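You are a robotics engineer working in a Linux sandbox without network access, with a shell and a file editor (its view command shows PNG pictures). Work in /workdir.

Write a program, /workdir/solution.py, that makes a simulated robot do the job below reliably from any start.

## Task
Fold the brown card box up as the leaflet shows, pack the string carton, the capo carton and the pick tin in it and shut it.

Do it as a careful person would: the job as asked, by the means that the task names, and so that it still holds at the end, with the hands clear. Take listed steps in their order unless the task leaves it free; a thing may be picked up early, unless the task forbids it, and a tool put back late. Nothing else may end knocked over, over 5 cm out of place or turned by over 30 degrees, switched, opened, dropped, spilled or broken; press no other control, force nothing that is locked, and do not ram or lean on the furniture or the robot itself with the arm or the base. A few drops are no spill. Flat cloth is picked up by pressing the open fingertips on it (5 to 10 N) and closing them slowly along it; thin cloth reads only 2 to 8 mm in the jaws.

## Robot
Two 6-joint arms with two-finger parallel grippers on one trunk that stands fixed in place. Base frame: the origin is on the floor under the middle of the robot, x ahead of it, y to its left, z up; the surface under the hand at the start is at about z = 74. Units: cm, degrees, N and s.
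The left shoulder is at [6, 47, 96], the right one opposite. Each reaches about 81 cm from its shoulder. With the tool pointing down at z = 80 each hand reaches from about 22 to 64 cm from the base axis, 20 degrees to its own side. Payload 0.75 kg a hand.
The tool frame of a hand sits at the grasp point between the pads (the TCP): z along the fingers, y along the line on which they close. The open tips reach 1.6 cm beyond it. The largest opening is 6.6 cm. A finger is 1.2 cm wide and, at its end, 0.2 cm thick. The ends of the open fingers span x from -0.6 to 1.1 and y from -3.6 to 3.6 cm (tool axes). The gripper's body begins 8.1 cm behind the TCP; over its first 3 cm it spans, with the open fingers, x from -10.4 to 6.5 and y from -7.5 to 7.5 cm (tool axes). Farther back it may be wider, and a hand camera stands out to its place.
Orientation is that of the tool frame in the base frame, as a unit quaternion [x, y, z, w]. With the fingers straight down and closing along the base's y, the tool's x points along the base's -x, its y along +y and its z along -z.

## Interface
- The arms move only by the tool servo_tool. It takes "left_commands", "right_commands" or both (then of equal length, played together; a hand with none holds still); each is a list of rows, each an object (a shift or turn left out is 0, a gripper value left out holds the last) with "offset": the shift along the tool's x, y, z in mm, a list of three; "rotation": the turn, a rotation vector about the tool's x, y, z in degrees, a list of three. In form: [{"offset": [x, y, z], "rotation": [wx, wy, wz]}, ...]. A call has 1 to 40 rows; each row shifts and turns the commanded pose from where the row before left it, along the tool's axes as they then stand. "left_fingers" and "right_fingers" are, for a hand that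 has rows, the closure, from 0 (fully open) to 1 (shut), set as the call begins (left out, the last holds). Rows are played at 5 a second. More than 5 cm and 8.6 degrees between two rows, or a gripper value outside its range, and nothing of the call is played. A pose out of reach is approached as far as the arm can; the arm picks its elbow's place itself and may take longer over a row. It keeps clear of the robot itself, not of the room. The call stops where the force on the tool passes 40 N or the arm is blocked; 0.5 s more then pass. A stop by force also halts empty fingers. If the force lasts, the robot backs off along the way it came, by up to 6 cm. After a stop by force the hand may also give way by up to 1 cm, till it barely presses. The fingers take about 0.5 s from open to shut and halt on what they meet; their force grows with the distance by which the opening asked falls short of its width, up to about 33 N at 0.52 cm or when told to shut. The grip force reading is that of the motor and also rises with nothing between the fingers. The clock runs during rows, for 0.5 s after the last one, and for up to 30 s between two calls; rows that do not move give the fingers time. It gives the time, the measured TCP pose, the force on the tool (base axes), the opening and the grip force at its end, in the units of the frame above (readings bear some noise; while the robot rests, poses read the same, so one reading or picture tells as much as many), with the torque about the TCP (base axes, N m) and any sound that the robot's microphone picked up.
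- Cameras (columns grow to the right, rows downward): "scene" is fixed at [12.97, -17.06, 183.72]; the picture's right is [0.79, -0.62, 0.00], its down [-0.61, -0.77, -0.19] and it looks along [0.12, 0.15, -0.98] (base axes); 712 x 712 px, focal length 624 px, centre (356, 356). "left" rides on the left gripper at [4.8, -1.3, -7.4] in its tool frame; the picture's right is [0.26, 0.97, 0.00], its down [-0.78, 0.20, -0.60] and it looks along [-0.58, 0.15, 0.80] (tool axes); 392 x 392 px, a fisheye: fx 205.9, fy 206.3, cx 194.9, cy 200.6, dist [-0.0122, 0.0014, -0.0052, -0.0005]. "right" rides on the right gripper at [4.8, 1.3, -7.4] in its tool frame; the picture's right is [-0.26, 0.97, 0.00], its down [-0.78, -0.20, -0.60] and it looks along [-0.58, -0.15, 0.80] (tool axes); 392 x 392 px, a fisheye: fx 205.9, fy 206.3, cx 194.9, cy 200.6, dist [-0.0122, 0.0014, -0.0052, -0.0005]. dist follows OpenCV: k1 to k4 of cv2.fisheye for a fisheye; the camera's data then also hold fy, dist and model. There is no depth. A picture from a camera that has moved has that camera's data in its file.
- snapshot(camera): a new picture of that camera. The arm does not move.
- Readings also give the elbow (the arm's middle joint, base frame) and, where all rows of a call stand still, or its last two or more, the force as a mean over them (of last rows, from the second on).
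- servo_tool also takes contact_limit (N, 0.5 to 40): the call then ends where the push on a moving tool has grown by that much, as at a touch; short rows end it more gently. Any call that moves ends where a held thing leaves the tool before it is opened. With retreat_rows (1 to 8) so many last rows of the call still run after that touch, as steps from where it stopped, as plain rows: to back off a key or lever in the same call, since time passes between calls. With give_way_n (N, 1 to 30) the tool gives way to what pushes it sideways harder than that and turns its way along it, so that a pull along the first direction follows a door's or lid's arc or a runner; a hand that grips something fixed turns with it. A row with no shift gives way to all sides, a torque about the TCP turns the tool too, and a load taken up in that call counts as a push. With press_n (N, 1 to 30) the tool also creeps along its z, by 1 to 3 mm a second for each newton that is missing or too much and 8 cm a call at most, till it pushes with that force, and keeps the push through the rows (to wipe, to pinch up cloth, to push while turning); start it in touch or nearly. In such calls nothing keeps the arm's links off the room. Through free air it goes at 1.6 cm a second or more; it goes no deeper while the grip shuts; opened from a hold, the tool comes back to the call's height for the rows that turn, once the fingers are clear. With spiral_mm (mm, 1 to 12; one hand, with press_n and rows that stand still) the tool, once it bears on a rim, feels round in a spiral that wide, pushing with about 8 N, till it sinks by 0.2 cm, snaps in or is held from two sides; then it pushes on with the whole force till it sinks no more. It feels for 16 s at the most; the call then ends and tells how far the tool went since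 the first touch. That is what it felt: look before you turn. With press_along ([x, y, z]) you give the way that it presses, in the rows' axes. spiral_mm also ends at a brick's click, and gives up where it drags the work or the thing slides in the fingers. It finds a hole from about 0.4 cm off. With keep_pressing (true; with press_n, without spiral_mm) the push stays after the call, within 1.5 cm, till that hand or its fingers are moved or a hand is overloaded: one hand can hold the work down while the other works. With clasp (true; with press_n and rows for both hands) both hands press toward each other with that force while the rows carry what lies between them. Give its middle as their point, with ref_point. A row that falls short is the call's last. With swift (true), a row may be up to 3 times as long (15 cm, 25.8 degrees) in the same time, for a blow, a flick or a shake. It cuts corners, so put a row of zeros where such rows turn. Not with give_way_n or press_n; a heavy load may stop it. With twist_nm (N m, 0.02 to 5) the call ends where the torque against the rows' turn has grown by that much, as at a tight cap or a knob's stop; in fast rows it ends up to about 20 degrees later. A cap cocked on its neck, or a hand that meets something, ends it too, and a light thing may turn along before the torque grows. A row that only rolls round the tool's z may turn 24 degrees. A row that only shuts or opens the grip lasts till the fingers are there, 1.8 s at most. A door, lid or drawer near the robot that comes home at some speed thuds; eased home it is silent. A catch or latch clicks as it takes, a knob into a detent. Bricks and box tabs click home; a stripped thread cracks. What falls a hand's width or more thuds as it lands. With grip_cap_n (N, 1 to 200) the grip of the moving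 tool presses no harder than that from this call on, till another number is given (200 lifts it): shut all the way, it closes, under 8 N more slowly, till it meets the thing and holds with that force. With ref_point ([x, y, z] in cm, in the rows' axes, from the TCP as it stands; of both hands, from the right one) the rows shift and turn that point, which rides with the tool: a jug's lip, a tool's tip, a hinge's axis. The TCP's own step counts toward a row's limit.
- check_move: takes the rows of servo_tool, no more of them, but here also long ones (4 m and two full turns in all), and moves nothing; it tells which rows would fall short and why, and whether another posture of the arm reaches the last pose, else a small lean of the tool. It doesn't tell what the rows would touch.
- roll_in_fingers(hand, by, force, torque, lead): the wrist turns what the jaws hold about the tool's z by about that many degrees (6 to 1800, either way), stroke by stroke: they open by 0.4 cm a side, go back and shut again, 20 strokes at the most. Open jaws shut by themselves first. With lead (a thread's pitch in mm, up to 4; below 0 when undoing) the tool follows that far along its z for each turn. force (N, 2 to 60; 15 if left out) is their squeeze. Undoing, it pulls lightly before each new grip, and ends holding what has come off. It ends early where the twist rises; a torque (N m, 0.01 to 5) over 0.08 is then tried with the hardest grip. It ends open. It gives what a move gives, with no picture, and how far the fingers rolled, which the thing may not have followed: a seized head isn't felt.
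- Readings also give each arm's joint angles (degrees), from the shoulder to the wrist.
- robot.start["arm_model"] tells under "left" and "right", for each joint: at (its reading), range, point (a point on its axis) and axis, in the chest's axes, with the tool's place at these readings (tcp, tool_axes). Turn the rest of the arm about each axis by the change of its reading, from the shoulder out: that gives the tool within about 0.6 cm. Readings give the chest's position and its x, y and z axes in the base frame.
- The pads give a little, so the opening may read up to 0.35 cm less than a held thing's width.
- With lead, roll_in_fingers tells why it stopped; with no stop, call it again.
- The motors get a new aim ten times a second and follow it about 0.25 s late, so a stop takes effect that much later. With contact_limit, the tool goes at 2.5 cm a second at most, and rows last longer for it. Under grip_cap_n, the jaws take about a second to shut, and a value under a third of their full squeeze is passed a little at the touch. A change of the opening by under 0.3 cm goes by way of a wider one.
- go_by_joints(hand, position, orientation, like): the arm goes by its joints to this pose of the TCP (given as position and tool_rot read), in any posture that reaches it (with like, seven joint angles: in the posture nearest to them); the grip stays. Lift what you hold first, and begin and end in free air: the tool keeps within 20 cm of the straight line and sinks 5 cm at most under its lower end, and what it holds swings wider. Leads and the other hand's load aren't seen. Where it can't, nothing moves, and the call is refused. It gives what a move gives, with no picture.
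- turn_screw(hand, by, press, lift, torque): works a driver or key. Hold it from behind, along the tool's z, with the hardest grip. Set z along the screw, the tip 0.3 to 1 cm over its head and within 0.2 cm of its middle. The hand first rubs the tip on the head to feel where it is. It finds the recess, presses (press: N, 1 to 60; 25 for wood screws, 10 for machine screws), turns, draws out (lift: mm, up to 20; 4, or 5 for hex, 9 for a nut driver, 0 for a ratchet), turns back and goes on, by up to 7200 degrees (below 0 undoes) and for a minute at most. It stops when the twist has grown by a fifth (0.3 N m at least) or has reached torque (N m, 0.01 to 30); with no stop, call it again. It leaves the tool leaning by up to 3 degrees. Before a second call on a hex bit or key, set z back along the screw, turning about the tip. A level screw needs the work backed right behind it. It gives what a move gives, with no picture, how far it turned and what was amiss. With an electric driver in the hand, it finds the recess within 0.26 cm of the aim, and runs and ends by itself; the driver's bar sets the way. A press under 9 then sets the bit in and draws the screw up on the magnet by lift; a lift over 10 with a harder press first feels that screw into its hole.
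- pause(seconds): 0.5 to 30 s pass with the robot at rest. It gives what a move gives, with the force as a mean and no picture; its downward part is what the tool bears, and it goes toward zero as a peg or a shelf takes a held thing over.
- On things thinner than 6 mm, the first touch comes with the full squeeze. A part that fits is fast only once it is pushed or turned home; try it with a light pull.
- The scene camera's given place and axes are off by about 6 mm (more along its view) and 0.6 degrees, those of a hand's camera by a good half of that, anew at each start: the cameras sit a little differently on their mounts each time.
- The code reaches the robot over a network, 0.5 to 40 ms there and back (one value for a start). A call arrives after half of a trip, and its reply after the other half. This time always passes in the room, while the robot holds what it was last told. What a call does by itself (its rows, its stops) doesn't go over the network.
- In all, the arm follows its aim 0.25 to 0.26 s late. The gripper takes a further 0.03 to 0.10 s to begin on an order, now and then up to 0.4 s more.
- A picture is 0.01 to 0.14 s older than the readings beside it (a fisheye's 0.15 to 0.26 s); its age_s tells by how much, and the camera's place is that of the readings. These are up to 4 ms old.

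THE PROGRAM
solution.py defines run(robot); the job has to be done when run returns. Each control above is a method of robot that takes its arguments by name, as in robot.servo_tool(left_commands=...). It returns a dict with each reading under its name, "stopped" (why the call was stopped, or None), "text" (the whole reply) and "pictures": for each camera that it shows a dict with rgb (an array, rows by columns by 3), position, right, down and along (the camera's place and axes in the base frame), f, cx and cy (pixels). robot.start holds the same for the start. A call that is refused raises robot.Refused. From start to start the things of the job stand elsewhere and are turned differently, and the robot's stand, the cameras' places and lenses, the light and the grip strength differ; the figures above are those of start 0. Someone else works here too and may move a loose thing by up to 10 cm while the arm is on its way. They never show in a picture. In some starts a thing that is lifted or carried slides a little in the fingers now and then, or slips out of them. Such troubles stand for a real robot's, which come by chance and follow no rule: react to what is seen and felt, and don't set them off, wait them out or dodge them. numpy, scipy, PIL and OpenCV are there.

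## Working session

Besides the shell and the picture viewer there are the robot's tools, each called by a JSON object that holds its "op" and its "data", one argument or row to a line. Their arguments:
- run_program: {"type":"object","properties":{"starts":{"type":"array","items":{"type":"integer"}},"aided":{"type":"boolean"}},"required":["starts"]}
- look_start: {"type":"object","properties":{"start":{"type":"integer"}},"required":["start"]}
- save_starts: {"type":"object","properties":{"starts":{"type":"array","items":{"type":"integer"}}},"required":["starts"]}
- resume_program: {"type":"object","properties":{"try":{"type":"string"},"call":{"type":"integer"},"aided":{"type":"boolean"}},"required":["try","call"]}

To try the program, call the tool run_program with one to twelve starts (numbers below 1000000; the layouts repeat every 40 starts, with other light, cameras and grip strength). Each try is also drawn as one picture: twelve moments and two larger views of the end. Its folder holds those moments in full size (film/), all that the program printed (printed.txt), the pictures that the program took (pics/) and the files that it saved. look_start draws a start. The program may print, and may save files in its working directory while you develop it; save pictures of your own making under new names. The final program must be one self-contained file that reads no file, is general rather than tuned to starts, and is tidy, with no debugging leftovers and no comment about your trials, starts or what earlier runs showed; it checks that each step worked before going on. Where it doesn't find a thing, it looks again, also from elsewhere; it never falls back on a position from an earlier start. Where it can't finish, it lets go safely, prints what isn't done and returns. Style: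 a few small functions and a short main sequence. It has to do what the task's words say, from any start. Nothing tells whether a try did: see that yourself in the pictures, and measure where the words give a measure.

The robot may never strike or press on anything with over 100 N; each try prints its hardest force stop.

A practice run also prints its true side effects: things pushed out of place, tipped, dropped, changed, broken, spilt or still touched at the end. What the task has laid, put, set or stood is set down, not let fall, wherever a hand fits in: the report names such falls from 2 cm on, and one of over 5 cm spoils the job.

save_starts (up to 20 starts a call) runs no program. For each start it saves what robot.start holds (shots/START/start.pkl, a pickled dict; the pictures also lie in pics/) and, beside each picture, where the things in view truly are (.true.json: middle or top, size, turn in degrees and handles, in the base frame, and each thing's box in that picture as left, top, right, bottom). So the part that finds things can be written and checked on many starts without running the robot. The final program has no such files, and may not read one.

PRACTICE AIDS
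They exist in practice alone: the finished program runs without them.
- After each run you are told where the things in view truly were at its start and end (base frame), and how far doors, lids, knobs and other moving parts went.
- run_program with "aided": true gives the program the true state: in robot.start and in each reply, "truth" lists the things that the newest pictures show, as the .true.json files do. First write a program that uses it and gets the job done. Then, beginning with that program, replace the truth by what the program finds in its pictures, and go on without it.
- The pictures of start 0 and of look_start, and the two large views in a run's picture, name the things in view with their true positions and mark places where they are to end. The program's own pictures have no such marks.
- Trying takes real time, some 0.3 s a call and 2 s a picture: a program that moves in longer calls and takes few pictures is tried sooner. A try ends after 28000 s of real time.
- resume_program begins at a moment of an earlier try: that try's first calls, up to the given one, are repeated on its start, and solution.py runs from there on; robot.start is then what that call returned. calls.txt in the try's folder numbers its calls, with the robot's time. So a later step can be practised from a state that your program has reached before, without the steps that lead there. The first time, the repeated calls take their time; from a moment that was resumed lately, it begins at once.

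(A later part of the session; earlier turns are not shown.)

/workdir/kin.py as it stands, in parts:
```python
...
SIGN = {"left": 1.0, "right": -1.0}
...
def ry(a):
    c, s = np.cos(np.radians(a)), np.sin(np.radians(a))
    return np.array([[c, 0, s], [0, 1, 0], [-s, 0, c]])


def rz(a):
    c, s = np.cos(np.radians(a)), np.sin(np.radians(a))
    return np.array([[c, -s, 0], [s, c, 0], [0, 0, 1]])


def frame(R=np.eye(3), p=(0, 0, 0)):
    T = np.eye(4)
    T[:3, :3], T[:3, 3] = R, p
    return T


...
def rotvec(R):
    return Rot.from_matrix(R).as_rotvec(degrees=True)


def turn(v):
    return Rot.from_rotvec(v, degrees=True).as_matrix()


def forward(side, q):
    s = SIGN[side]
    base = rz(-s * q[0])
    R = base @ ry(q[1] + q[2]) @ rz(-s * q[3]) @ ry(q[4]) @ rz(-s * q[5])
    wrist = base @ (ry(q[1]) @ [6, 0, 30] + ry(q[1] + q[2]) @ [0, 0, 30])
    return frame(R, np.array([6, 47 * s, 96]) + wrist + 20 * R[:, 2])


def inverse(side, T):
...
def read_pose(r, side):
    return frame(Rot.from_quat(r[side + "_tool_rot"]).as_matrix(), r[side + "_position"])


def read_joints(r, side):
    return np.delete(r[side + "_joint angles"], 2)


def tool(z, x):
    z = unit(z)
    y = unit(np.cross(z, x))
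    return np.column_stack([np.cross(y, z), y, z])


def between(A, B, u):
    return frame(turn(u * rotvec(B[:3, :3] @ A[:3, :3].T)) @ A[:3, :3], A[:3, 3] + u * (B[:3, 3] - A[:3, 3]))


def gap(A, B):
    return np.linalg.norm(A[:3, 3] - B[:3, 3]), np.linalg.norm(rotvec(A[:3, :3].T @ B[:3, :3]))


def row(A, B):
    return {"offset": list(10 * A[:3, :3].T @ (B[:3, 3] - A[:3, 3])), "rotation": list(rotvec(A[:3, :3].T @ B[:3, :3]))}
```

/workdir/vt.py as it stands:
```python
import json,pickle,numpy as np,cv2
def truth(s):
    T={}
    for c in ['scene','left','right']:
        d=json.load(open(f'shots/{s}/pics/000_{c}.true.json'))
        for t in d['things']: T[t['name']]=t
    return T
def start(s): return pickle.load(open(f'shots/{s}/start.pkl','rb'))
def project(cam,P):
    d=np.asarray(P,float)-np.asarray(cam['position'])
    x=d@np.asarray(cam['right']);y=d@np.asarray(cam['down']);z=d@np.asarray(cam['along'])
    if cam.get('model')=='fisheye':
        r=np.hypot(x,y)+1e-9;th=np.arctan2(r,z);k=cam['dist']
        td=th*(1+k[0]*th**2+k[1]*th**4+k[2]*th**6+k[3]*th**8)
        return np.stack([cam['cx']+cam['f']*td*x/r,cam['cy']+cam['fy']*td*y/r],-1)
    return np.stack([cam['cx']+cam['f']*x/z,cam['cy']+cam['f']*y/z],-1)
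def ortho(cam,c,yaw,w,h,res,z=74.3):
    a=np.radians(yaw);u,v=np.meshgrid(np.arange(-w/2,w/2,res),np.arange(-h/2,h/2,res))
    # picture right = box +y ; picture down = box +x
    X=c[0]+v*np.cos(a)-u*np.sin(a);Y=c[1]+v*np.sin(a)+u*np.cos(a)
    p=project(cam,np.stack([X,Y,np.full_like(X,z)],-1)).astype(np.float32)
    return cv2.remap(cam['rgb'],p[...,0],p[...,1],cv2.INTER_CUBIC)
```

```bash
cd /workdir; cat > model.py <<'E'
import cv2

CARD = 0.28


def mirrored(points):
    return [(x, y) for x, y in points] + [(-x, y) for x, y in points[::-1]]


def blank_panels():
    """name: (parent, point on the hinge, hinge axis, outline), in the flat blank's frame."""
    P = {"base": (None, (0, 0), (1, 0), mirrored([(9.65, -8.65), (9.65, 8.65)])),
         "front": ("base", (0, -8.65), (-1, 0), mirrored([(9.78, -13.97), (9.78, -8.65)])),
         "top": ("front", (0, -13.97), (-1, 0), mirrored([(9.38, -14.62), (9.38, -13.97)])),
         "inner": ("top", (0, -14.62), (-1, 0), mirrored([(9.1, -19.87), (9.38, -14.62)])),
         "back": ("base", (0, 8.65), (1, 0), mirrored([(9.78, 8.65), (9.78, 13.96)])),
         "lid": ("back", (0, 13.96), (1, 0), mirrored([(9.2, 13.96), (9.2, 30.26)])),
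         "flap": ("lid", (0, 30.26), (1, 0), mirrored([(8.8, 30.26), (7.6, 34.75)]))}
    for s, tag in ((1, "+"), (-1, "-")):
        P["side" + tag] = ("base", (9.65 * s, 0), (0, -s), [(9.65 * s, -8.31), (15 * s, -8.31), (15 * s, 8.31), (9.65 * s, 8.31)])
        for e, end in ((-1, "fear"), (1, "bear")):
            ear = [(10.02, 8.31), (14.82, 8.31), (14.82, 12.35), (13.85, 14.3), (10.02, 14.3)]
            P[end + tag] = ("side" + tag, (0, 8.31 * e), (e, 0), [(x * s, y * e) for x, y in ear])
        wing = [(9.2, 14.6), (10.8, 15.3), (12.05, 16.55), (13.05, 18.1), (13.78, 19.7), (13.78, 27.8), (9.2, 29.65)]
        P["wing" + tag] = ("lid", (9.2 * s, 0), (0, -s), [(x * s, y) for x, y in wing])
    return P


PANELS = blank_panels()


def apply(T, p):
    return np.asarray(p, float) @ T[:3, :3].T + T[:3, 3]


def panel_frames(angles):
    F = {}
    for name, (parent, point, axis, _) in PANELS.items():
        R, c = turn(angles.get(name, 0.0) * np.array([*axis, 0.0])), np.array([*point, 0.0])
        F[name] = (F[parent] if parent else np.eye(4)) @ frame(R, c - R @ c)
    return F


def camera_pose(cam):
    R = np.column_stack([cam["right"], cam["down"], cam["along"]])
    return frame(Rot.from_matrix(R).as_matrix(), cam["position"])


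def pixels(cam, p):
    x, y, z = np.moveaxis(p, -1, 0)
    if cam.get("model") == "fisheye":
        r = np.hypot(x, y) + 1e-9
        t, k = np.minimum(np.arctan2(r, z), 1.4), cam["dist"]
        g = t * (1 + k[0] * t ** 2 + k[1] * t ** 4 + k[2] * t ** 6 + k[3] * t ** 8) / r
        return np.stack([cam["cx"] + cam["f"] * g * x, cam["cy"] + cam["fy"] * g * y], -1)
    z = np.maximum(z, 1.0)
    return np.stack([cam["cx"] + cam["f"] * x / z, cam["cy"] + cam["f"] * y / z], -1)


def sample(image, uv):
    uv = np.asarray(uv, np.float32)
    return cv2.remap(image, uv[..., 0], uv[..., 1], cv2.INTER_LINEAR)
E
cat > t4.py <<'E'
exec(open('kin.py').read());exec(open('model.py').read())
from vt import truth,start,pickle
from scipy.optimize import least_squares
np.set_printoptions(precision=2,suppress=True,linewidth=200)
# outline samples of the flat blank
pts=[];nrm=[]
polys={n:np.array(v[3],np.float32) for n,v in PANELS.items()}
for n,poly in polys.items():
    c=poly.mean(0)
    for a,b in zip(poly,np.roll(poly,-1,0)):
        l=np.linalg.norm(b-a);d=(b-a)/l;m=np.array([d[1],-d[0]]);m*=np.sign(m@(a-c))
        k=int(l/0.5)
        for u in (np.arange(k)+.5)/max(k,1):
            p=a+u*(b-a);o=p+0.6*m
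            if all(cv2.pointPolygonTest(q,(float(o[0]),float(o[1])),False)<0 for q in polys.values()): pts.append(p);nrm.append(m)
pts=np.array(pts);nrm=np.array(nrm)
def fit(cam,X,show=None):
    rgb=cam['rgb'].astype(np.float32)
    f=(rgb[...,0]-rgb[...,2])
    f=cv2.GaussianBlur(f,(0,0),0.7)
    for W in (30,20,12,6,4,3):
        eye=np.linalg.inv(X)[:3,3]
        P=np.c_[pts,np.where(np.sum((eye[:2]-pts)*nrm,1)>0,-CARD/2,CARD/2)];N=np.c_[nrm,0*nrm[:,0]];Tg=np.c_[-nrm[:,1],nrm[:,0],0*nrm[:,0]]
        u=pixels(cam,apply(X,P));t=pixels(cam,apply(X,P+.05*Tg))-u;t/=np.linalg.norm(t,axis=1)[:,None]
        n=np.c_[t[:,1],-t[:,0]];n*=np.sign(np.sum(n*(pixels(cam,apply(X,P+.05*N))-u),1))[:,None]
        s=np.arange(-W,W+.1,.25)
        pr=sample(f,u[:,None]+n[:,None]*s[None,:,None]);g=pr[:,:-8]-pr[:,8:];s=s[4:-4]
        k=g.argmax(1);ok=(g.max(1)>15)&(np.hypot(*(u-196).T)<205 if cam.get('model') else True)&(u>3).all(1)&(u<rgb.shape[0]-4).all(1)
        m=u+n*s[k][:,None]
        def res(v): return np.sum((pixels(cam,apply(frame(turn(v[:3]),v[3:])@X,P[ok]))-m[ok])*n[ok],1)
        r=least_squares(lambda v:np.r_[res(v),v[:3]/10,v[3:]/1],np.zeros(6),loss='cauchy',f_scale=W/6)
        X=frame(turn(r.x[:3]),r.x[3:])@X
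    e=r.fun[:-6]
    if show is not None:
        im=cv2.resize(cam['rgb'],None,fx=2,fy=2)
        for p in pixels(cam,apply(X,P)): cv2.circle(im,(int(2*p[0]+.5),int(2*p[1]+.5)),1,(255,0,0),-1)
        show.append(im)
    return X,(np.abs(e)<1).sum(),np.median(np.abs(e)),(ok,e)
if __name__=='__main__':
  L=pickle.load(open('runs/004_start21/log.pkl','rb'))
  T=truth(21);d=np.array(T['brown card box lid flap']['centre'])-T['brown card box inner wall']['centre']
  B=frame(rz(np.degrees(np.arctan2(d[1],d[0]))-90),[40.1,16.6,74.14])
  show=[];out=[]
  for e in L[4:]:
    for side,cam in e['pics'].items():
        C=camera_pose(cam);X,n,m,_=fit(cam,np.linalg.inv(C)@B,show)
        Tr=read_pose(e['r'],side);Tt=B@np.linalg.inv(X)@np.linalg.inv(C)@Tr
        q=read_joints(e['r'],side)
        print(side[0],n,round(m,2),'dp',Tt[:3,3]-Tr[:3,3],'dR',rotvec(Tt[:3,:3]@Tr[:3,:3].T),'tool',rotvec(Tr[:3,:3].T@Tt[:3,:3]),'q',q.round(0))
        out.append((side,Tr,Tt,q,n))
  pickle.dump(out,open('cal21.pkl','wb'))
  cv2.imwrite('v/a.png',np.vstack([np.hstack(show[i:i+2]) for i in (0,15)])[...,::-1])
E
python3 t4.py
```

```text
l 168 0.24 dp [-0.77  0.38 -0.15] dR [ 1.52 -0.94 -0.66] tool [-0.84  0.7   1.55] q [  22.    9.  141.  103.   26. -122.]
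l 170 0.24 dp [-0.24 -0.18  0.25] dR [-0.96 -1.2  -1.12] tool [-1.31  0.54  1.27] q [  55.   20.   92.    4.   56. -107.]
l 135 0.19 dp [-0.35  0.17  0.07] dR [-0.35 -2.05 -0.31] tool [-1.6   0.48  1.28] q [  38.   26.  106.   40.   41. -108.]
l 249 0.25 dp [-0.21  0.23  0.09] dR [ 0.33 -2.28 -0.23] tool [-1.   -1.3   1.63] q [ 29. -10. 137.  52.  34. -44.]
l 202 0.24 dp [-0.34 -0.23  0.18] dR [-1.02 -1.86 -1.25] tool [-1.64 -1.03  1.52] q [ 41.   6. 131.  12.  28. -65.]
l 187 0.22 dp [-0.25  0.11  0.25] dR [-0.34 -1.66 -1.06] tool [-1.27  0.58  1.44] q [  35.    8.  124.   18.   25. -123.]
l 126 0.2 dp [ 0.03 -0.27  0.22] dR [-0.37 -2.43 -0.79] tool [ 0.69 -2.03  1.45] q [ 34.  15. 111.  17.  38.  26.]
l 128 0.21 dp [-0.28 -0.58  0.31] dR [-1.34 -1.63 -1.28] tool [-0.18 -2.09  1.3 ] q [57. 35. 73. -2. 63.  7.]
l 167 0.22 dp [-0.46  0.    0.33] dR [-0.68 -2.32 -0.23] tool [-1.98 -0.6   1.26] q [ 39.  20.  91.  26.  54. -66.]
l 153 0.18 dp [-0.14  0.1   0.2 ] dR [ 1.07 -1.71 -0.14] tool [-1.31 -0.95  1.21] q [ 22.   6. 134.  59.  30. -47.]
l 155 0.23 dp [-0.19 -0.36  0.27] dR [-1.17 -1.65 -1.25] tool [-0.6  -1.78  1.46] q [ 47.  23. 104.   7.  45. -16.]
l 150 0.16 dp [-0.24 -0.18  0.18] dR [-1.14 -1.67 -1.17] tool [-1.66 -0.87  1.39] q [ 42.  25. 104.   8.  46. -63.]
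l 87 0.22 dp [-0.77 -0.81  0.58] dR [-0.01 -2.29  0.15] tool [-2.04 -1.    0.29] q [ 53.  43.  69.  -3.  52. -10.]
l 128 0.23 dp [-0.44 -0.24  0.24] dR [-1.28 -1.22 -1.17] tool [-1.62 -0.21  1.35] q [ 60.  29.  94.   6.  40. -85.]
r 227 0.23 dp [ 0.1   0.49 -0.5 ] dR [ 0.57 -1.09 -2.24] tool [ 0.73 -1.08  2.2 ] q [ 52.  12. 106.  -0.  57.  -2.]
r 275 0.23 dp [-0.01  0.57 -0.58] dR [-0.49 -0.29 -2.53] tool [-0.28  1.03  2.37] q [  44.   29.   72.   13.   69. -131.]
r 188 0.23 dp [-0.03  0.58 -0.48] dR [ 0.04  0.51 -2.01] tool [ 0.97 -0.24  1.81] q [ 50.  34.  85.  48.  32. -56.]
r 169 0.24 dp [ 0.02  0.49 -0.52] dR [ 0.59 -1.17 -2.35] tool [-0.34 -1.54  2.18] q [56. 23. 86.  1. 60. 54.]
r 235 0.24 dp [ 0.05  0.44 -0.5 ] dR [-0.49  1.05 -1.71] tool [-0.04  0.89  1.87] q [  45.   14.  124.   81.   20. -140.]
r 217 0.22 dp [ 0.    0.67 -0.44] dR [ 1.12 -0.19 -1.92] tool [ 0.   -1.3   1.82] q [ 58.  22. 100.   8.  30.  18.]
r 214 0.24 dp [-0.04  0.78 -0.36] dR [ 1.    0.3  -1.65] tool [ 0.65 -0.17  1.83] q [ 59.  24. 100.  -2.  29. -68.]
r 202 0.21 dp [ 0.09  0.5  -0.56] dR [ 0.74 -0.85 -2.49] tool [ 0.69 -1.13  2.39] q [57. 45. 49.  1. 77.  2.]
r 176 0.21 dp [ 0.1   0.63 -0.41] dR [ 1.18  0.03 -1.72] tool [ 0.34 -1.05  1.77] q [ 53.  29.  92.  10.  28. -14.]
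r 157 0.25 dp [ 0.01  0.7  -0.45] dR [ 0.29  0.25 -1.86] tool [0.42 0.37 1.81] q [  58.   30.   95.   16.   33. -100.]
r 204 0.23 dp [ 0.08  0.46 -0.6 ] dR [ 0.16 -0.62 -2.28] tool [0.92 0.17 2.17] q [ 44.  27. 100.   8.  48. -71.]
r 252 0.23 dp [ 0.07  0.45 -0.53] dR [ 0.05 -1.16 -2.35] tool [ 1.26 -0.36  2.28] q [ 43.  24.  82.   2.  71. -33.]
r 74 0.22 dp [ 0.16  0.4  -0.57] dR [ 0.04 -1.09 -2.6 ] tool [ 0.12 -1.14  2.58] q [49. 35. 73.  0. 70. 42.]
r 125 0.24 dp [ 0.05  0.47 -0.47] dR [ 0.2  -0.71 -2.37] tool [ 0.19 -1.49  1.97] q [43. 26. 94. 16. 43. 26.]
```

```bash
cd /workdir; cat > t5.py <<'E'
exec(open('kin.py').read())
import pickle
from scipy.optimize import least_squares
np.set_printoptions(precision=2,suppress=True,linewidth=200)
D=pickle.load(open('cal21.pkl','rb'))
L=pickle.load(open('runs/004_start21/log.pkl','rb'))
def grav(side,q):
    # gravity torque per joint from point masses (kg cm)
    def com(q):
        s=SIGN[side];b=rz(-s*q[0]);T=forward(side,q)
        el=b@ry(q[1])@[6,0,30];w=el+b@ry(q[1]+q[2])@[0,0,30]
        return 0.8*el[2]*.7+0.7*(el[2]+w[2])/2+0.8*(w+T[:3,:3]@[-1,0,7])[2]
    return np.array([-(com(q+.01*e)-com(q))/np.radians(.01) for e in np.eye(6)])/10
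for side in SIGN:
  d=[x for x in D if x[0]==side and x[4]>100]
  for mode in ('off','off+cam','off+cam+flex','off+cam+flex+play','tcp'):
    def res(v,raw=False):
        r=[]
        for _,Tr,Tt,q,n in d:
            q=inverse(side,Tr);g=grav(side,q);dq=v[:6].copy()
            if 'flex' in mode: dq+=v[12:18]*g
            if 'play' in mode: dq+=v[18:24]*np.tanh(g/0.05)
            T=forward(side,q+dq)
            if 'cam' in mode: T=T@frame(turn(v[6:9]),v[9:12])
            if mode=='tcp': T=Tr@frame(turn(v[6:9]),v[9:12]);T=frame(turn(v[:3])@T[:3,:3],T[:3,3]+v[3:6])
            r.append(np.r_[(T[:3,3]-Tt[:3,3])/.1,rotvec(T[:3,:3]@Tt[:3,:3].T)/.3])
        r=np.array(r)
        if raw: return r*[.1,.1,.1,.3,.3,.3]
        return np.r_[r.ravel(),v[:6]/3,v[6:9]/(.4 if mode!='tcp' else 5),v[9:12]/.35,v[12:]/2]
    r=least_squares(res,np.zeros(24),loss='soft_l1')
    print(side,mode,'rms',np.sqrt((res(r.x,True)**2).mean(0)),'\n   ',r.x[:6],r.x[6:12],r.x[12:18],r.x[18:])
print(grav('left',d[0][3]))
E
python3 t5.py
```

```text
left off rms [0.13 0.14 0.11 0.24 0.34 0.16] 
    [ 0.63 -1.    1.22 -0.24 -1.9  -0.66] [0. 0. 0. 0. 0. 0.] [0. 0. 0. 0. 0. 0.] [0. 0. 0. 0. 0. 0.]
left off+cam rms [0.07 0.09 0.08 0.14 0.18 0.15] 
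    [ 0.5  -0.86  1.07 -0.57 -1.91 -0.53] [ 0.03 -0.4   0.01 -0.08 -0.23 -0.04] [0. 0. 0. 0. 0. 0.] [0. 0. 0. 0. 0. 0.]
left off+cam+flex rms [0.07 0.08 0.06 0.12 0.17 0.14] 
    [ 0.51 -1.34  1.39 -0.52 -1.9  -0.52] [ 0.04 -0.37  0.01 -0.08 -0.2   0.01] [-0.    0.06 -0.07  0.31 -0.43 -0.28] [0. 0. 0. 0. 0. 0.]
left off+cam+flex+play rms [0.07 0.08 0.06 0.12 0.17 0.13] 
    [ 0.51 -0.93  0.97 -0.53 -1.9  -0.53] [ 0.04 -0.36  0.01 -0.08 -0.2   0.01] [ 0.    0.06 -0.07  0.34 -0.48  0.02] [-0.   -0.4   0.42 -0.01  0.01 -0.1 ]
left tcp rms [0.15 0.11 0.09 0.68 0.48 0.27] 
    [-0.59 -0.82  0.7  -0.05 -0.44 -0.98] [-0.52 -0.25  1.85 -0.1  -0.16 -1.26] [0. 0. 0. 0. 0. 0.] [0. 0. 0. 0. 0. 0.]
right off rms [0.12 0.13 0.08 0.21 0.31 0.11] 
    [ 0.64  0.91 -0.49 -0.95 -1.22  3.23] [0. 0. 0. 0. 0. 0.] [0. 0. 0. 0. 0. 0.] [0. 0. 0. 0. 0. 0.]
right off+cam rms [0.07 0.04 0.04 0.15 0.18 0.1 ] 
    [ 0.65  0.19 -0.08 -1.05 -1.04  3.29] [-0.07 -0.19  0.04 -0.02 -0.06  0.47] [0. 0. 0. 0. 0. 0.] [0. 0. 0. 0. 0. 0.]
right off+cam+flex rms [0.07 0.04 0.04 0.15 0.17 0.1 ] 
    [ 0.65  0.19 -0.25 -1.03 -1.04  3.29] [-0.07 -0.2   0.04 -0.03 -0.06  0.46] [ 0.   -0.    0.06  0.37 -0.07 -0.1 ] [0. 0. 0. 0. 0. 0.]
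right off+cam+flex+play rms [0.07 0.04 0.04 0.14 0.16 0.1 ] 
    [ 0.66  0.14 -0.12 -1.03 -1.08  3.32] [-0.07 -0.24  0.04 -0.04 -0.06  0.46] [-0.    0.    0.03  0.3  -0.51  0.  ] [-0.    0.06 -0.05  0.07  0.18 -0.07]
right tcp rms [0.05 0.09 0.06 0.37 0.12 0.22] 
    [-0.13 -1.36  0.52 -0.01  0.5  -0.36] [-0.26 -0.34  2.96 -0.02 -0.04  0.15] [0. 0. 0. 0. 0. 0.] [0. 0. 0. 0. 0. 0.]
[-0.    5.66  3.18  0.    0.13 -0.  ]
```

```bash
cd /workdir
cat > dev.py <<'E'
import pickle
np.set_printoptions(precision=2,suppress=True,linewidth=200)
OFF={'left':np.array([0.5,-0.86,1.07,-0.57,-1.91,-0.53]),'right':np.array([0.65,0.19,-0.08,-1.05,-1.04,3.29])}
SHORT={'right side':'side+','left side':'side-','right front ear':'fear+','left front ear':'fear-','right back ear':'bear+','left back ear':'bear-','front wall':'front','wall top':'top','inner wall':'inner','back wall':'back','lid':'lid','lid flap':'flap','right lid wing':'wing+','left lid wing':'wing-'}
class Rig:
    def __init__(s,robot):
        s.robot=robot;s.r=robot.start;s.log=[];s.n=0
        s.cmd={k:read_pose(s.r,k) for k in SIGN}
        s.aim={k:s.pose(k) for k in SIGN}
        s.ang={};s.note(s.r)
    def pose(s,k): return forward(k,inverse(k,read_pose(s.r,k))+OFF[k])
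    def note(s,r):
        for t in r.get('truth',[]):
            n=t['name'][15:]
            if n in SHORT: s.ang[SHORT[n]]=t['now']
            if t['name']=='brown card box': s.B=frame(rz(t['yaw']),[*t['centre'][:2],74.14]);s.box=(t['centre'],t['yaw'],t['tilt'])
    def go(s,left=None,right=None,step=3,still=0,tag='',**kw):
        tg={k:(v if isinstance(v,list) else [v]) for k,v in (('left',left),('right',right)) if v is not None}
        rows={k:[] for k in tg}
        for i in range(max(map(len,tg.values()))):
            to={k:v[min(i,len(v)-1)] for k,v in tg.items()}
            n=max(1,*(int(np.ceil(max(gap(s.aim[k],T)[0]/step,gap(s.aim[k],T)[1]/min(7,step*4)))) for k,T in to.items()))
            for k,T in to.items():
                for j in range(1,n+1):
                    q=inverse(k,between(s.aim[k],T,j/n))
                    if q[2]<15: print('stretch',k,q)
                    C=forward(k,q-OFF[k]);rows[k].append(row(s.cmd[k],C));s.cmd[k]=C
                s.aim[k]=T
        for k in rows: rows[k]+=[row(np.eye(4),np.eye(4))]*still
        n=len(next(iter(rows.values())))
        for i in range(0,n,40):
            s.r=s.robot.servo_tool(**{k+'_commands':v[i:i+40] for k,v in rows.items()},**kw);s.n+=1
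            s.note(s.r)
            if s.r['stopped']:
                print('STOP',s.r['stopped'])
                for k in tg: s.cmd[k]=read_pose(s.r,k);s.aim[k]=s.pose(k)
                break
        s.log.append({'cmd':dict(s.cmd),'aim':dict(s.aim),'r':s.r})
        if tag: s.show(tag,tg)
    def show(s,tag,sides=SIGN):
        o=f'{s.n} {tag}: '
        for k in sides:
            T=np.linalg.inv(s.B)@s.pose(k)
            o+=f"{k[0]} tip{apply(T,[0,0,1.6])} err{s.B[:3,:3].T@(s.pose(k)[:3,3]-s.aim[k][:3,3])} F{(s.B[:3,:3].T@s.r[k+'_wrist_force']).round(0)} w{s.r[k+'_gripper_width']} "
        print(o,s.box,{k:round(v) for k,v in s.ang.items() if abs(v)>1},[l for l in s.r['text'].split('\n') if 'sound' in l or 'hear' in l or 'click' in l] or '')
    def snap(s,c='scene'):
        r=s.robot.snapshot(camera=c);s.n+=1;s.note(r);return r['pictures'][c]
def at(B,p,z,x,tip=(0,0,1.6)):
    R=tool(z,x)
    return B@frame(R,np.array(p,float)-R@tip)
def up(T,h): return frame(T[:3,:3],T[:3,3]+[0,0,h])
E
cat > e3.py <<'E'
def run(robot):
    g=Rig(robot);B=g.B
    # right holds the base near the back wall, left lifts the far side (box -x)
    zr=[-0.3,-0.6,-0.75];H=at(B,[-1,6,0],zr,[0,1,0])
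    zl=[0,0.4,-0.9];xl=[0,-1,0]
    tip=(0,0,1.6)
    L=lambda x,z:at(B,[x,-3,z],zl,xl,tip)
    g.go(left=up(L(-16.5,0),12),right=up(H,12),left_fingers=1,right_fingers=0.0,tag='above')
    g.go(left=up(L(-16.5,0),2),right=up(H,2),tag='near')
    for d in (1,0,-0.5,-1,-1.5): g.go(right=up(H,d),step=1,still=3,tag=f'hold {d}')
    for d in (1,0.5,0,-0.4,-0.8): g.go(left=L(-16.5,d),step=1,still=3,tag=f'down {d}')
    g.snap()
    for x in (-15.5,-15,-14.6): g.go(left=L(x,-0.5),step=.5,tag=f'in {x}')
    g.snap()
    for a in (0,10,20,30,45,60,75,90):
        r=4.9 if a<40 else 4.4
        g.go(left=L(-9.65-r*np.cos(np.radians(a)),r*np.sin(np.radians(a))),step=.5,tag=f'arc {a}')
        if a in (20,60,90): g.snap()
    g.go(left=L(-15,5),step=1,tag='back')
    g.go(left=L(-15,5),still=10,tag='wait')
    for x in (-8,-7,-6):
        g.go(left=[L(-14,3.2),L(x,3.2)],step=1,tag=f'over {x}')
        g.go(left=L(-14,3.2),step=1,tag='back')
        g.go(left=L(-14,3.2),still=20,tag='wait')
    g.snap()
    robot.pause(seconds=30);g.go(left=L(-14,3.2),tag='30s')
    robot.pause(seconds=30);g.go(left=L(-14,3.2),tag='60s')
    g.show('end')
E
cat kin.py model.py dev.py e3.py > solution.py
```

```text
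(no output)
```

{"op": "run_program", "data": {
  "starts": [21],
  "aided": true
}}

```text
start 21: the program ran to its end; ended at 125 s after 44 calls; force stops 0; side effects: order box is still touched; picture: runs/005_start21/film.png
truly, at the start (base frame, cm): brown card box middle [40.1, 16.6, 74.1], turned 164.0 degrees; string carton middle [37.9, -32.8, 74.8], turned -96.0 degrees; brown card box inside top [40.0, 16.4, 74.3], turned 164.0 degrees; capo carton middle [52.4, -17.4, 74.8], turned -3.0 degrees; pick tin middle [42.3, 43.7, 74.8], turned 119.0 degrees; brown card box lid middle [33.8, -4.7, 74.1], turned to 0.0 degrees (shut 90.0, open 0.0); brown card box lid flap middle [30.9, -14.6, 74.1], turned to 0.0 degrees (shut 90.0, open 0.0); brown card box left lid wing middle [44.6, -8.2, 74.1], turned to 0.0 degrees (shut 90.0, open 0.0); brown card box wall top middle [44.1, 30.3, 74.1], turned to -0.0 degrees (shut 90.0, open 0.0); brown card box front wall middle [43.2, 27.4, 74.1], turned to -0.0 degrees (shut 90.0, open 0.0); brown card box inner wall middle [44.9, 33.1, 74.1], turned to -0.0 degrees (shut 90.0, open 0.0); brown card box right lid wing middle [22.9, -1.8, 74.1], turned to 0.0 degrees (shut 90.0, open 0.0); brown card box back wall middle [36.9, 5.7, 74.1], turned to -0.0 degrees (shut 90.0, open 0.0); brown card box right front ear middle [31.4, 30.8, 74.1], turned to -0.0 degrees (shut 90.0, open 0.0); brown card box left front ear middle [55.0, 23.9, 74.1], turned to -0.0 degrees (shut 90.0, open 0.0); brown card box left back ear middle [48.7, 2.3, 74.1], turned to 0.0 degrees (shut 90.0, open 0.0)
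truly, at the end (base frame, cm): brown card box middle [40.3, 18.6, 74.1], turned 166.0 degrees; string carton middle [37.9, -32.8, 74.8], turned -96.0 degrees; brown card box inside top [40.2, 18.4, 74.3], turned 166.0 degrees; capo carton middle [52.4, -17.4, 74.8], turned -3.0 degrees; pick tin middle [42.3, 43.7, 74.8], turned 119.0 degrees; brown card box left side middle [52.2, 15.7, 74.2], turned to 0.5 degrees (shut 90.0, open 0.0); brown card box back wall middle [37.6, 7.6, 74.1], turned to 0.1 degrees (shut 90.0, open 0.0); brown card box left front ear middle [54.9, 26.6, 74.2], turned to -0.0 degrees (shut 90.0, open 0.0); brown card box left back ear middle [49.5, 4.7, 74.2], turned to 0.1 degrees (shut 90.0, open 0.0); brown card box right back ear middle [25.6, 10.6, 74.2], turned to 0.1 degrees (shut 90.0, open 0.0); brown card box right side middle [28.3, 21.6, 74.2], turned to 0.1 degrees (shut 90.0, open 0.0); brown card box lid middle [35.0, -2.9, 74.2], turned to -0.1 degrees (shut 90.0, open 0.0); brown card box front wall middle [43.0, 29.6, 74.2], turned to -0.0 degrees (shut 90.0, open 0.0); brown card box left lid wing middle [45.9, -5.9, 74.2], turned to 0.0 degrees (shut 90.0, open 0.0); brown card box right lid wing middle [24.0, -0.5, 74.2], turned to 0.0 degrees (shut 90.0, open 0.0); brown card box wall top middle [43.7, 32.5, 74.2], turned to -0.0 degrees (shut 90.0, open 0.0)
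truly, parts that move: brown card box lid turns from 90 (shut) to 0 (open) degrees: 0 at the start, -0.2 to 0 on the way, -0.1 at the end; brown card box lid flap turns from 90 (shut) to 0 (open) degrees: 0 at the start, 0 to 0 on the way, 0 at the end; brown card box left lid wing turns from 90 (shut) to 0 (open) degrees: 0 at the start, 0 to 0 on the way, 0 at the end; brown card box wall top turns from 90 (shut) to 0 (open) degrees: -0 at the start, -0 to -0 on the way, -0 at the end; brown card box front wall turns from 90 (shut) to 0 (open) degrees: -0 at the start, -0 to 0.3 on the way, -0 at the end; brown card box inner wall turns from 90 (shut) to 0 (open) degrees: -0 at the start, -0 to -0 on the way, -0 at the end; brown card box right lid wing turns from 90 (shut) to 0 (open) degrees: 0 at the start, 0 to 0 on the way, 0 at the end; brown card box back wall turns from 90 (shut) to 0 (open) degrees: -0 at the start, -0 to 0.2 on the way, 0.1 at the end
 err[-0.95 -0.53 -0.23] F[-18.   2.  -3.] w0.0  ([40.7, 18.3, 74.1], 164.0, 0) {} 
20 arc 20: l tip[-15.3   -1.58   1.01] err[-0.78 -0.89 -0.66] F[-19.   2.  -6.] w0.0  ([40.4, 18.4, 74.1], 166.0, 0) {'side-': 4} 
22 arc 30: l tip[-14.39  -0.81   1.32] err[-0.06 -0.15 -1.13] F[-15.   2.  -6.] w0.0  ([40.2, 18.5, 74.1], 166.0, 0) {} 
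23 arc 45: l tip[-13.2   -1.02   1.97] err[ 0.   -0.33 -1.13] F[-14.   2.  -4.] w0.0  ([40.2, 18.5, 74.1], 166.0, 0) {} 
24 arc 60: l tip[-12.42  -1.12   2.81] err[-0.13 -0.39 -0.99] F[-14.   2.  -4.] w0.0  ([40.2, 18.5, 74.1], 166.0, 0) {} 
26 arc 75: l tip[-11.34  -1.08   3.3 ] err[-0.11 -0.31 -0.94] F[-11.   2.  -4.] w0.0  ([40.2, 18.5, 74.1], 166.0, 0) {} 
27 arc 90: l tip[-10.19  -1.13   3.56] err[-0.09 -0.32 -0.83] F[-11.   2.  -3.] w0.0  ([40.2, 18.5, 74.1], 166.0, 0) {} 
29 back: l tip[-15.36  -0.35   5.  ] err[ 0.12  0.16 -0.  ] F[14. -2.  2.] w0.0  ([40.2, 18.6, 74.1], 166.0, 0) {} 
30 wait: l tip[-15.42  -0.38   5.02] err[0.06 0.13 0.02] F[13. -2.  2.] w0.0  ([40.2, 18.6, 74.1], 166.0, 0) {} 
31 over -8: l tip[-8.61 -1.16  2.42] err[-0.14 -0.39 -0.77] F[-11.   2.  -5.] w0.0  ([40.2, 18.6, 74.1], 166.0, 0) {} 
32 back: l tip[-14.32  -0.43   3.29] err[0.15 0.12 0.09] F[12. -2.  2.] w0.0  ([40.2, 18.6, 74.1], 166.0, 0) {} 
33 wait: l tip[-14.46  -0.44   3.33] err[0.02 0.1  0.13] F[ 8. -1.  2.] w0.0  ([40.2, 18.6, 74.1], 166.0, 0) {} 
34 over -7: l tip[-7.66 -1.16  2.5 ] err[-0.19 -0.36 -0.7 ] F[-10.   2.  -3.] w0.0  ([40.2, 18.6, 74.1], 166.0, 0) {} 
35 back: l tip[-14.48  -0.37   3.29] err[-0.    0.17  0.09] F[13. -2.  2.] w0.0  ([40.2, 18.6, 74.1], 166.0, 0) {} 
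36 wait: l tip[-14.57  -0.37   3.3 ] err[-0.1   0.17  0.1 ] F[11. -1.  2.] w0.0  ([40.2, 18.6, 74.1], 166.0, 0) {} 
37 over -6: l tip[-6.65 -1.13  2.47] err[-0.18 -0.29 -0.73] F[-9.  2. -4.] w0.0  ([40.2, 18.6, 74.1], 166.0, 0) {} 
38 back: l tip[-14.3   -0.39   3.24] err[0.08 0.13 0.04] F[13. -2.  2.] w0.0  ([40.3, 18.6, 74.1], 166.0, 0) {} 
39 wait: l tip[-14.37  -0.4    3.28] err[0.01 0.12 0.08] F[11. -1.  2.] w0.0  ([40.3, 18.6, 74.1], 166.0, 0) {} 
41 30s: l tip[-14.52  -0.52   3.18] err[-0.13 -0.   -0.02] F[ 2. -0.  2.] w0.0  ([40.3, 18.6, 74.1], 166.0, 0) {} 
42 60s: l tip[-14.53  -0.58   3.1 ] err[-0.14 -0.06 -0.1 ] F[ 1. -0.  0.] w0.0  ([40.3, 18.6, 74.1], 166.0, 0) {} 
42 end: l tip[-14.53  -0.58   3.1 ] err[-0.14 -0.06 -0.1 ] F[ 1. -0.  0.] w0.0 r tip[-1.04  6.1   1.98] err[ 0.04 -1.84  3.41] F[ 2.  2. 15.] w6.48  ([40.3, 18.6, 74.1], 166.0, 0) {}
```

```bash
cd /workdir; d=$(ls -d runs/* | tail -1); cat $d/printed.txt; ls $d/pics
```

```text
1 above: l tip[-16.52  -3.04  12.02] err[-0.02 -0.03  0.02] F[17. -2. -0.] w0.0 r tip[-0.94  6.39 11.92] err[ 0.07  0.38 -0.07] F[ 2. 11.  1.] w6.62  ([40.1, 16.6, 74.1], 164.0, 0) {} 
2 near: l tip[-16.81  -3.02   2.47] err[-0.3  -0.01  0.47] F[2. 1. 2.] w0.0 r tip[-0.88  6.    2.18] err[ 0.12 -0.01  0.18] F[0. 7. 4.] w6.62  ([40.1, 16.6, 74.1], 164.0, 0) {} 
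3 hold 1: r tip[-0.98  5.93  2.  ] err[-0.02 -0.28  0.99] F[ 1. 10.  9.] w6.56  ([40.2, 16.8, 74.1], 164.0, 0) {} 
4 hold 0: r tip[-0.92  5.9   1.98] err[-0.04 -0.72  1.95] F[ 2. 11. 14.] w6.53  ([40.4, 17.2, 74.1], 164.0, 0) {} 
5 hold -0.5: r tip[-0.98  5.96  2.  ] err[-0.11 -0.97  2.45] F[ 1. 10. 15.] w6.54  ([40.5, 17.5, 74.1], 164.0, 0) {} 
6 hold -1: r tip[-0.89  6.02  1.97] err[-0.13 -1.24  2.91] F[ 1. 10. 18.] w6.46  ([40.7, 17.8, 74.1], 164.0, 0) {} 
7 hold -1.5: r tip[-0.89  6.01  1.97] err[-0.17 -1.46  3.41] F[ 2. 12. 20.] w6.45  ([40.8, 18.0, 74.1], 164.0, 0) {} 
8 down 1: l tip[-16.51  -1.47   1.47] err[-0.28 -0.    0.47] F[-0.  1.  2.] w0.0  ([40.8, 18.0, 74.1], 164.0, 0) {} 
9 down 0.5: l tip[-16.3   -1.51   0.59] err[-0.1  -0.03  0.1 ] F[16. -1.  3.] w0.0  ([40.8, 18.0, 74.1], 164.0, 0) {} 
10 down 0: l tip[-16.34  -1.5    0.59] err[-0.13 -0.03  0.59] F[15. -2.  7.] w0.0  ([40.8, 18.0, 74.1], 164.0, 0) {} 
11 down -0.4: l tip[-16.41  -1.4    0.58] err[-0.17 -0.02  0.98] F[16. -4. 11.] w0.0  ([40.8, 18.1, 74.1], 164.0, 0) {} 
12 down -0.8: l tip[-16.43  -1.39   0.57] err[-0.19 -0.03  1.37] F[22. -4. 15.] w0.0  ([40.8, 18.1, 74.1], 164.0, 0) {} 
14 in -15.5: l tip[-16.35  -1.43   0.6 ] err[-1.06 -0.07  1.1 ] F[-15.   2.   6.] w0.0  ([40.8, 18.1, 74.1], 164.0, 0) {} 
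15 in -15: l tip[-16.06  -1.48   0.59] err[-1.26 -0.12  1.09] F[-19.   2.   4.] w0.0  ([40.8, 18.1, 74.1], 164.0, 0) {} 
16 in -14.6: l tip[-15.78  -1.54   0.59] err[-1.37 -0.18  1.08] F[-18.   2.   4.] w0.0  ([40.8, 18.1, 74.1], 164.0, 0) {} 
18 arc 0: l tip[-15.46  -1.6    0.59] err[-1.12 -0.23  0.59] F[-15.   2.   2.] w0.0  ([40.8, 18.1, 74.1], 164.0, 0) {} 
19 arc 10: l tip[-15.35  -1.74   0.61] err[-0.95 -0.53 -0.23] F[-18.   2.  -3.] w0.0  ([40.7, 18.3, 74.1], 164.0, 0) {} 
20 arc 20: l tip[-15.3   -1.58   1.01] err[-0.78 -0.89 -0.66] F[-19.   2.  -6.] w0.0  ([40.4, 18.4, 74.1], 166.0, 0) {'side-': 4} 
22 arc 30: l tip[-14.39  -0.81   1.32] err[-0.06 -0.15 -1.13] F[-15.   2.  -6.] w0.0  ([40.2, 18.5, 74.1], 166.0, 0) {} 
23 arc 45: l tip[-13.2   -1.02   1.97] err[ 0.   -0.33 -1.13] F[-14.   2.  -4.] w0.0  ([40.2, 18.5, 74.1], 166.0, 0) {} 
24 arc 60: l tip[-12.42  -1.12   2.81] err[-0.13 -0.39 -0.99] F[-14.   2.  -4.] w0.0  ([40.2, 18.5, 74.1], 166.0, 0) {} 
26 arc 75: l tip[-11.34  -1.08   3.3 ] err[-0.11 -0.31 -0.94] F[-11.   2.  -4.] w0.0  ([40.2, 18.5, 74.1], 166.0, 0) {} 
27 arc 90: l tip[-10.19  -1.13   3.56] err[-0.09 -0.32 -0.83] F[-11.   2.  -3.] w0.0  ([40.2, 18.5, 74.1], 166.0, 0) {} 
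29 back: l tip[-15.36  -0.35   5.  ] err[ 0.12  0.16 -0.  ] F[14. -2.  2.] w0.0  ([40.2, 18.6, 74.1], 166.0, 0) {} 
30 wait: l tip[-15.42  -0.38   5.02] err[0.06 0.13 0.02] F[13. -2.  2.] w0.0  ([40.2, 18.6, 74.1], 166.0, 0) {} 
31 over -8: l tip[-8.61 -1.16  2.42] err[-0.14 -0.39 -0.77] F[-11.   2.  -5.] w0.0  ([40.2, 18.6, 74.1], 166.0, 0) {} 
32 back: l tip[-14.32  -0.43   3.29] err[0.15 0.12 0.09] F[12. -2.  2.] w0.0  ([40.2, 18.6, 74.1], 166.0, 0) {} 
33 wait: l tip[-14.46  -0.44   3.33] err[0.02 0.1  0.13] F[ 8. -1.  2.] w0.0  ([40.2, 18.6, 74.1], 166.0, 0) {} 
34 over -7: l tip[-7.66 -1.16  2.5 ] err[-0.19 -0.36 -0.7 ] F[-10.   2.  -3.] w0.0  ([40.2, 18.6, 74.1], 166.0, 0) {} 
35 back: l tip[-14.48  -0.37   3.29] err[-0.    0.17  0.09] F[13. -2.  2.] w0.0  ([40.2, 18.6, 74.1], 166.0, 0) {} 
36 wait: l tip[-14.57  -0.37   3.3 ] err[-0.1   0.17  0.1 ] F[11. -1.  2.] w0.0  ([40.2, 18.6, 74.1], 166.0, 0) {} 
37 over -6: l tip[-6.65 -1.13  2.47] err[-0.18 -0.29 -0.73] F[-9.  2. -4.] w0.0  ([40.2, 18.6, 74.1], 166.0, 0) {} 
38 back: l tip[-14.3   -0.39   3.24] err[0.08 0.13 0.04] F[13. -2.  2.] w0.0  ([40.3, 18.6, 74.1], 166.0, 0) {} 
39 wait: l tip[-14.37  -0.4    3.28] err[0.01 0.12 0.08] F[11. -1.  2.] w0.0  ([40.3, 18.6, 74.1], 166.0, 0) {} 
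41 30s: l tip[-14.52  -0.52   3.18] err[-0.13 -0.   -0.02] F[ 2. -0.  2.] w0.0  ([40.3, 18.6, 74.1], 166.0, 0) {} 
42 60s: l tip[-14.53  -0.58   3.1 ] err[-0.14 -0.06 -0.1 ] F[ 1. -0.  0.] w0.0  ([40.3, 18.6, 74.1], 166.0, 0) {} 
42 end: l tip[-14.53  -0.58   3.1 ] err[-0.14 -0.06 -0.1 ] F[ 1. -0.  0.] w0.0 r tip[-1.04  6.1   1.98] err[ 0.04 -1.84  3.41] F[ 2.  2. 15.] w6.48  ([40.3, 18.6, 74.1], 166.0, 0) {} 
000_left.json
000_left.png
000_right.json
000_right.png
000_scene.json
000_scene.png
016_scene.json
016_scene.png
020_scene.json
020_scene.png
024_scene.json
024_scene.png
028_scene.json
028_scene.png
031_scene.json
031_scene.png
047_scene.json
047_scene.png
```

```bash
cd /workdir; cat > sheet.py <<'E'
import sys,glob,cv2,numpy as np,os
# usage: sheet.py [run] pattern cols crop(x0,y0,x1,y1 or -) scale
run,pat,cols,crop,sc=sys.argv[1:6]
if run=='-': run=sorted(glob.glob('runs/*'))[-1]
else: run=glob.glob(f'runs/{run}*')[0]
fs=[f for f in sorted(glob.glob(f'{run}/{pat}.png')) if '/000_' not in f]
if len(sys.argv)>6: fs=eval('fs'+sys.argv[6])
ims=[]
for f in fs:
    im=cv2.imread(f)
    if crop!='-' and im.shape[0]>400: x0,y0,x1,y1=map(int,crop.split(','));im=im[y0:y1,x0:x1]
    im=cv2.resize(im,None,fx=float(sc),fy=float(sc),interpolation=cv2.INTER_AREA if float(sc)<1 else cv2.INTER_CUBIC)
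    if ims and im.shape!=ims[0].shape:
        k=min(ims[0].shape[0]/im.shape[0],ims[0].shape[1]/im.shape[1]);t=cv2.resize(im,None,fx=k,fy=k)[:ims[0].shape[0],:ims[0].shape[1]];im=np.zeros_like(ims[0]);im[:t.shape[0],:t.shape[1]]=t
    cv2.putText(im,os.path.basename(f)[:-4],(4,16),0,0.55,(0,255,255),2);ims.append(im)
c=int(cols)
while len(ims)%c: ims.append(np.zeros_like(ims[0]))
cv2.imwrite('v/a.png',np.vstack([np.hstack(ims[i:i+c]) for i in range(0,len(ims),c)]))
E
python3 sheet.py - 'pics/*scene' 2 130,80,630,450 1 '[:4]'
sed -i "s/^np.set_printoptions(precision=2,suppress=True,linewidth=200)/np.set_printoptions(precision=2,suppress=True,linewidth=200)\ndef log(*a):\n    with open('log.txt','a') as f: print(*a,file=f)/; s/print(o,/log(o,/; s/print('STOP'/log('STOP'/; s/print('stretch'/log('stretch'/" dev.py
```

```text
(no output)
```

View /workdir/v/a.png

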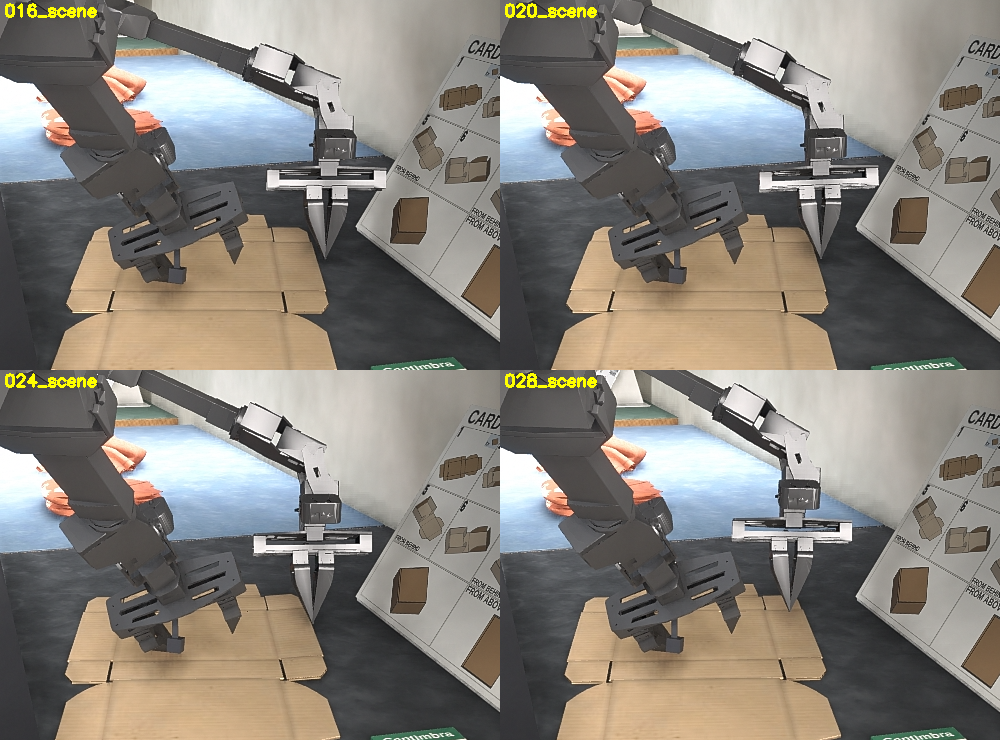

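```bash
cd /workdir; cat > e4.py <<'E'
def run(robot):
    for k in OFF: OFF[k]*=0
    g=Rig(robot)
    rng=np.random.default_rng(0)
    for q0 in ([35,10,110,0,45,0],[35,35,70,0,55,0],[20,45,55,20,40,60],[25,-10,120,0,60,0],[30,55,35,0,50,-60]):
        q0=np.array(q0,float)
        g.go(left=forward('left',q0),right=forward('right',q0),still=2)
        for j in range(6):
            for d in (3,2.5,2,1,0,-3,0):
                if j>2 and d in (2.5,2): continue
                q=q0+d*np.eye(6)[j]
                g.go(left=forward('left',q),right=forward('right',q),step=1)
        for i in range(12):
            q=q0+rng.uniform(-3,3,6)
            g.go(left=forward('left',q),right=forward('right',q),step=[0.4,1,3][i%3])
    pickle.dump(g.log,open('log.pkl','wb'))
E
cat kin.py model.py dev.py e4.py > solution.py; python3 -c "
from kin import *
for q in ([35,10,110,0,45,0],[35,35,70,0,55,0],[20,45,55,20,40,60],[25,-10,120,0,60,0],[30,55,35,0,50,-60]): print(forward('left',q)[:3,3])"
```

```text
[40.63000889 22.75180673 90.183827  ]
[53.46198319 13.76676159 90.57467894]
[68.38629412 19.61413478 93.20374678]
[35.33096884 33.32274461 96.6293623 ]
[67.37675508 11.56411393 92.97149196]
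```

```bash
cd /workdir; sed -i 's/for q0 in .*/for q0 in ([-15,10,110,0,45,0],[-15,35,70,0,55,0],[-20,45,55,20,40,60],[-20,-10,120,0,60,0],[-30,55,35,0,50,-60]):/' e4.py; cat kin.py model.py dev.py e4.py > solution.py
```

```text
(no output)
```

{"op": "run_program", "data": {
  "starts": [21]
}}

```text
start 21: the program ran to its end; ended at 286 s after 245 calls; force stops 0; side effects: none; picture: runs/006_start21/film.png
truly, at the start (base frame, cm): brown card box middle [40.1, 16.6, 74.1], turned 164.0 degrees; string carton middle [37.9, -32.8, 74.8], turned -96.0 degrees; brown card box inside top [40.0, 16.4, 74.3], turned 164.0 degrees; capo carton middle [52.4, -17.4, 74.8], turned -3.0 degrees; pick tin middle [42.3, 43.7, 74.8], turned 119.0 degrees; brown card box lid middle [33.8, -4.7, 74.1], turned to 0.0 degrees (shut 90.0, open 0.0); brown card box lid flap middle [30.9, -14.6, 74.1], turned to 0.0 degrees (shut 90.0, open 0.0); brown card box left lid wing middle [44.6, -8.2, 74.1], turned to 0.0 degrees (shut 90.0, open 0.0); brown card box wall top middle [44.1, 30.3, 74.1], turned to -0.0 degrees (shut 90.0, open 0.0); brown card box front wall middle [43.2, 27.4, 74.1], turned to -0.0 degrees (shut 90.0, open 0.0); brown card box inner wall middle [44.9, 33.1, 74.1], turned to -0.0 degrees (shut 90.0, open 0.0); brown card box right lid wing middle [22.9, -1.8, 74.1], turned to 0.0 degrees (shut 90.0, open 0.0); brown card box back wall middle [36.9, 5.7, 74.1], turned to -0.0 degrees (shut 90.0, open 0.0); brown card box right front ear middle [31.4, 30.8, 74.1], turned to -0.0 degrees (shut 90.0, open 0.0); brown card box left front ear middle [55.0, 23.9, 74.1], turned to -0.0 degrees (shut 90.0, open 0.0); brown card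 box left back ear middle [48.7, 2.3, 74.1], turned to 0.0 degrees (shut 90.0, open 0.0)
truly, at the end (base frame, cm): brown card box middle [40.1, 16.6, 74.1], turned 164.0 degrees; string carton middle [37.9, -32.8, 74.8], turned -96.0 degrees; brown card box inside top [40.0, 16.4, 74.3], turned 164.0 degrees; capo carton middle [52.4, -17.4, 74.8], turned -3.0 degrees; pick tin middle [42.3, 43.7, 74.8], turned 119.0 degrees; folded orange t-shirt middle [41.6, 94.6, 77.1], turned -89.0 degrees; folded orange t-shirt middle [41.9, 93.8, 75.0], turned -91.0 degrees
truly, parts that move: brown card box lid turns from 90 (shut) to 0 (open) degrees: 0 at the start, 0 to 0 on the way, 0 at the end; brown card box lid flap turns from 90 (shut) to 0 (open) degrees: 0 at the start, 0 to 0 on the way, 0 at the end; brown card box left lid wing turns from 90 (shut) to 0 (open) degrees: 0 at the start, 0 to 0 on the way, 0 at the end; brown card box wall top turns from 90 (shut) to 0 (open) degrees: -0 at the start, -0 to -0 on the way, -0 at the end; brown card box front wall turns from 90 (shut) to 0 (open) degrees: -0 at the start, -0 to -0 on the way, -0 at the end; brown card box inner wall turns from 90 (shut) to 0 (open) degrees: -0 at the start, -0 to -0 on the way, -0 at the end; brown card box right lid wing turns from 90 (shut) to 0 (open) degrees: 0 at the start, 0 to 0 on the way, 0 at the end; brown card box back wall turns from 90 (shut) to 0 (open) degrees: -0 at the start, -0 to -0 on the way, -0 at the end
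```

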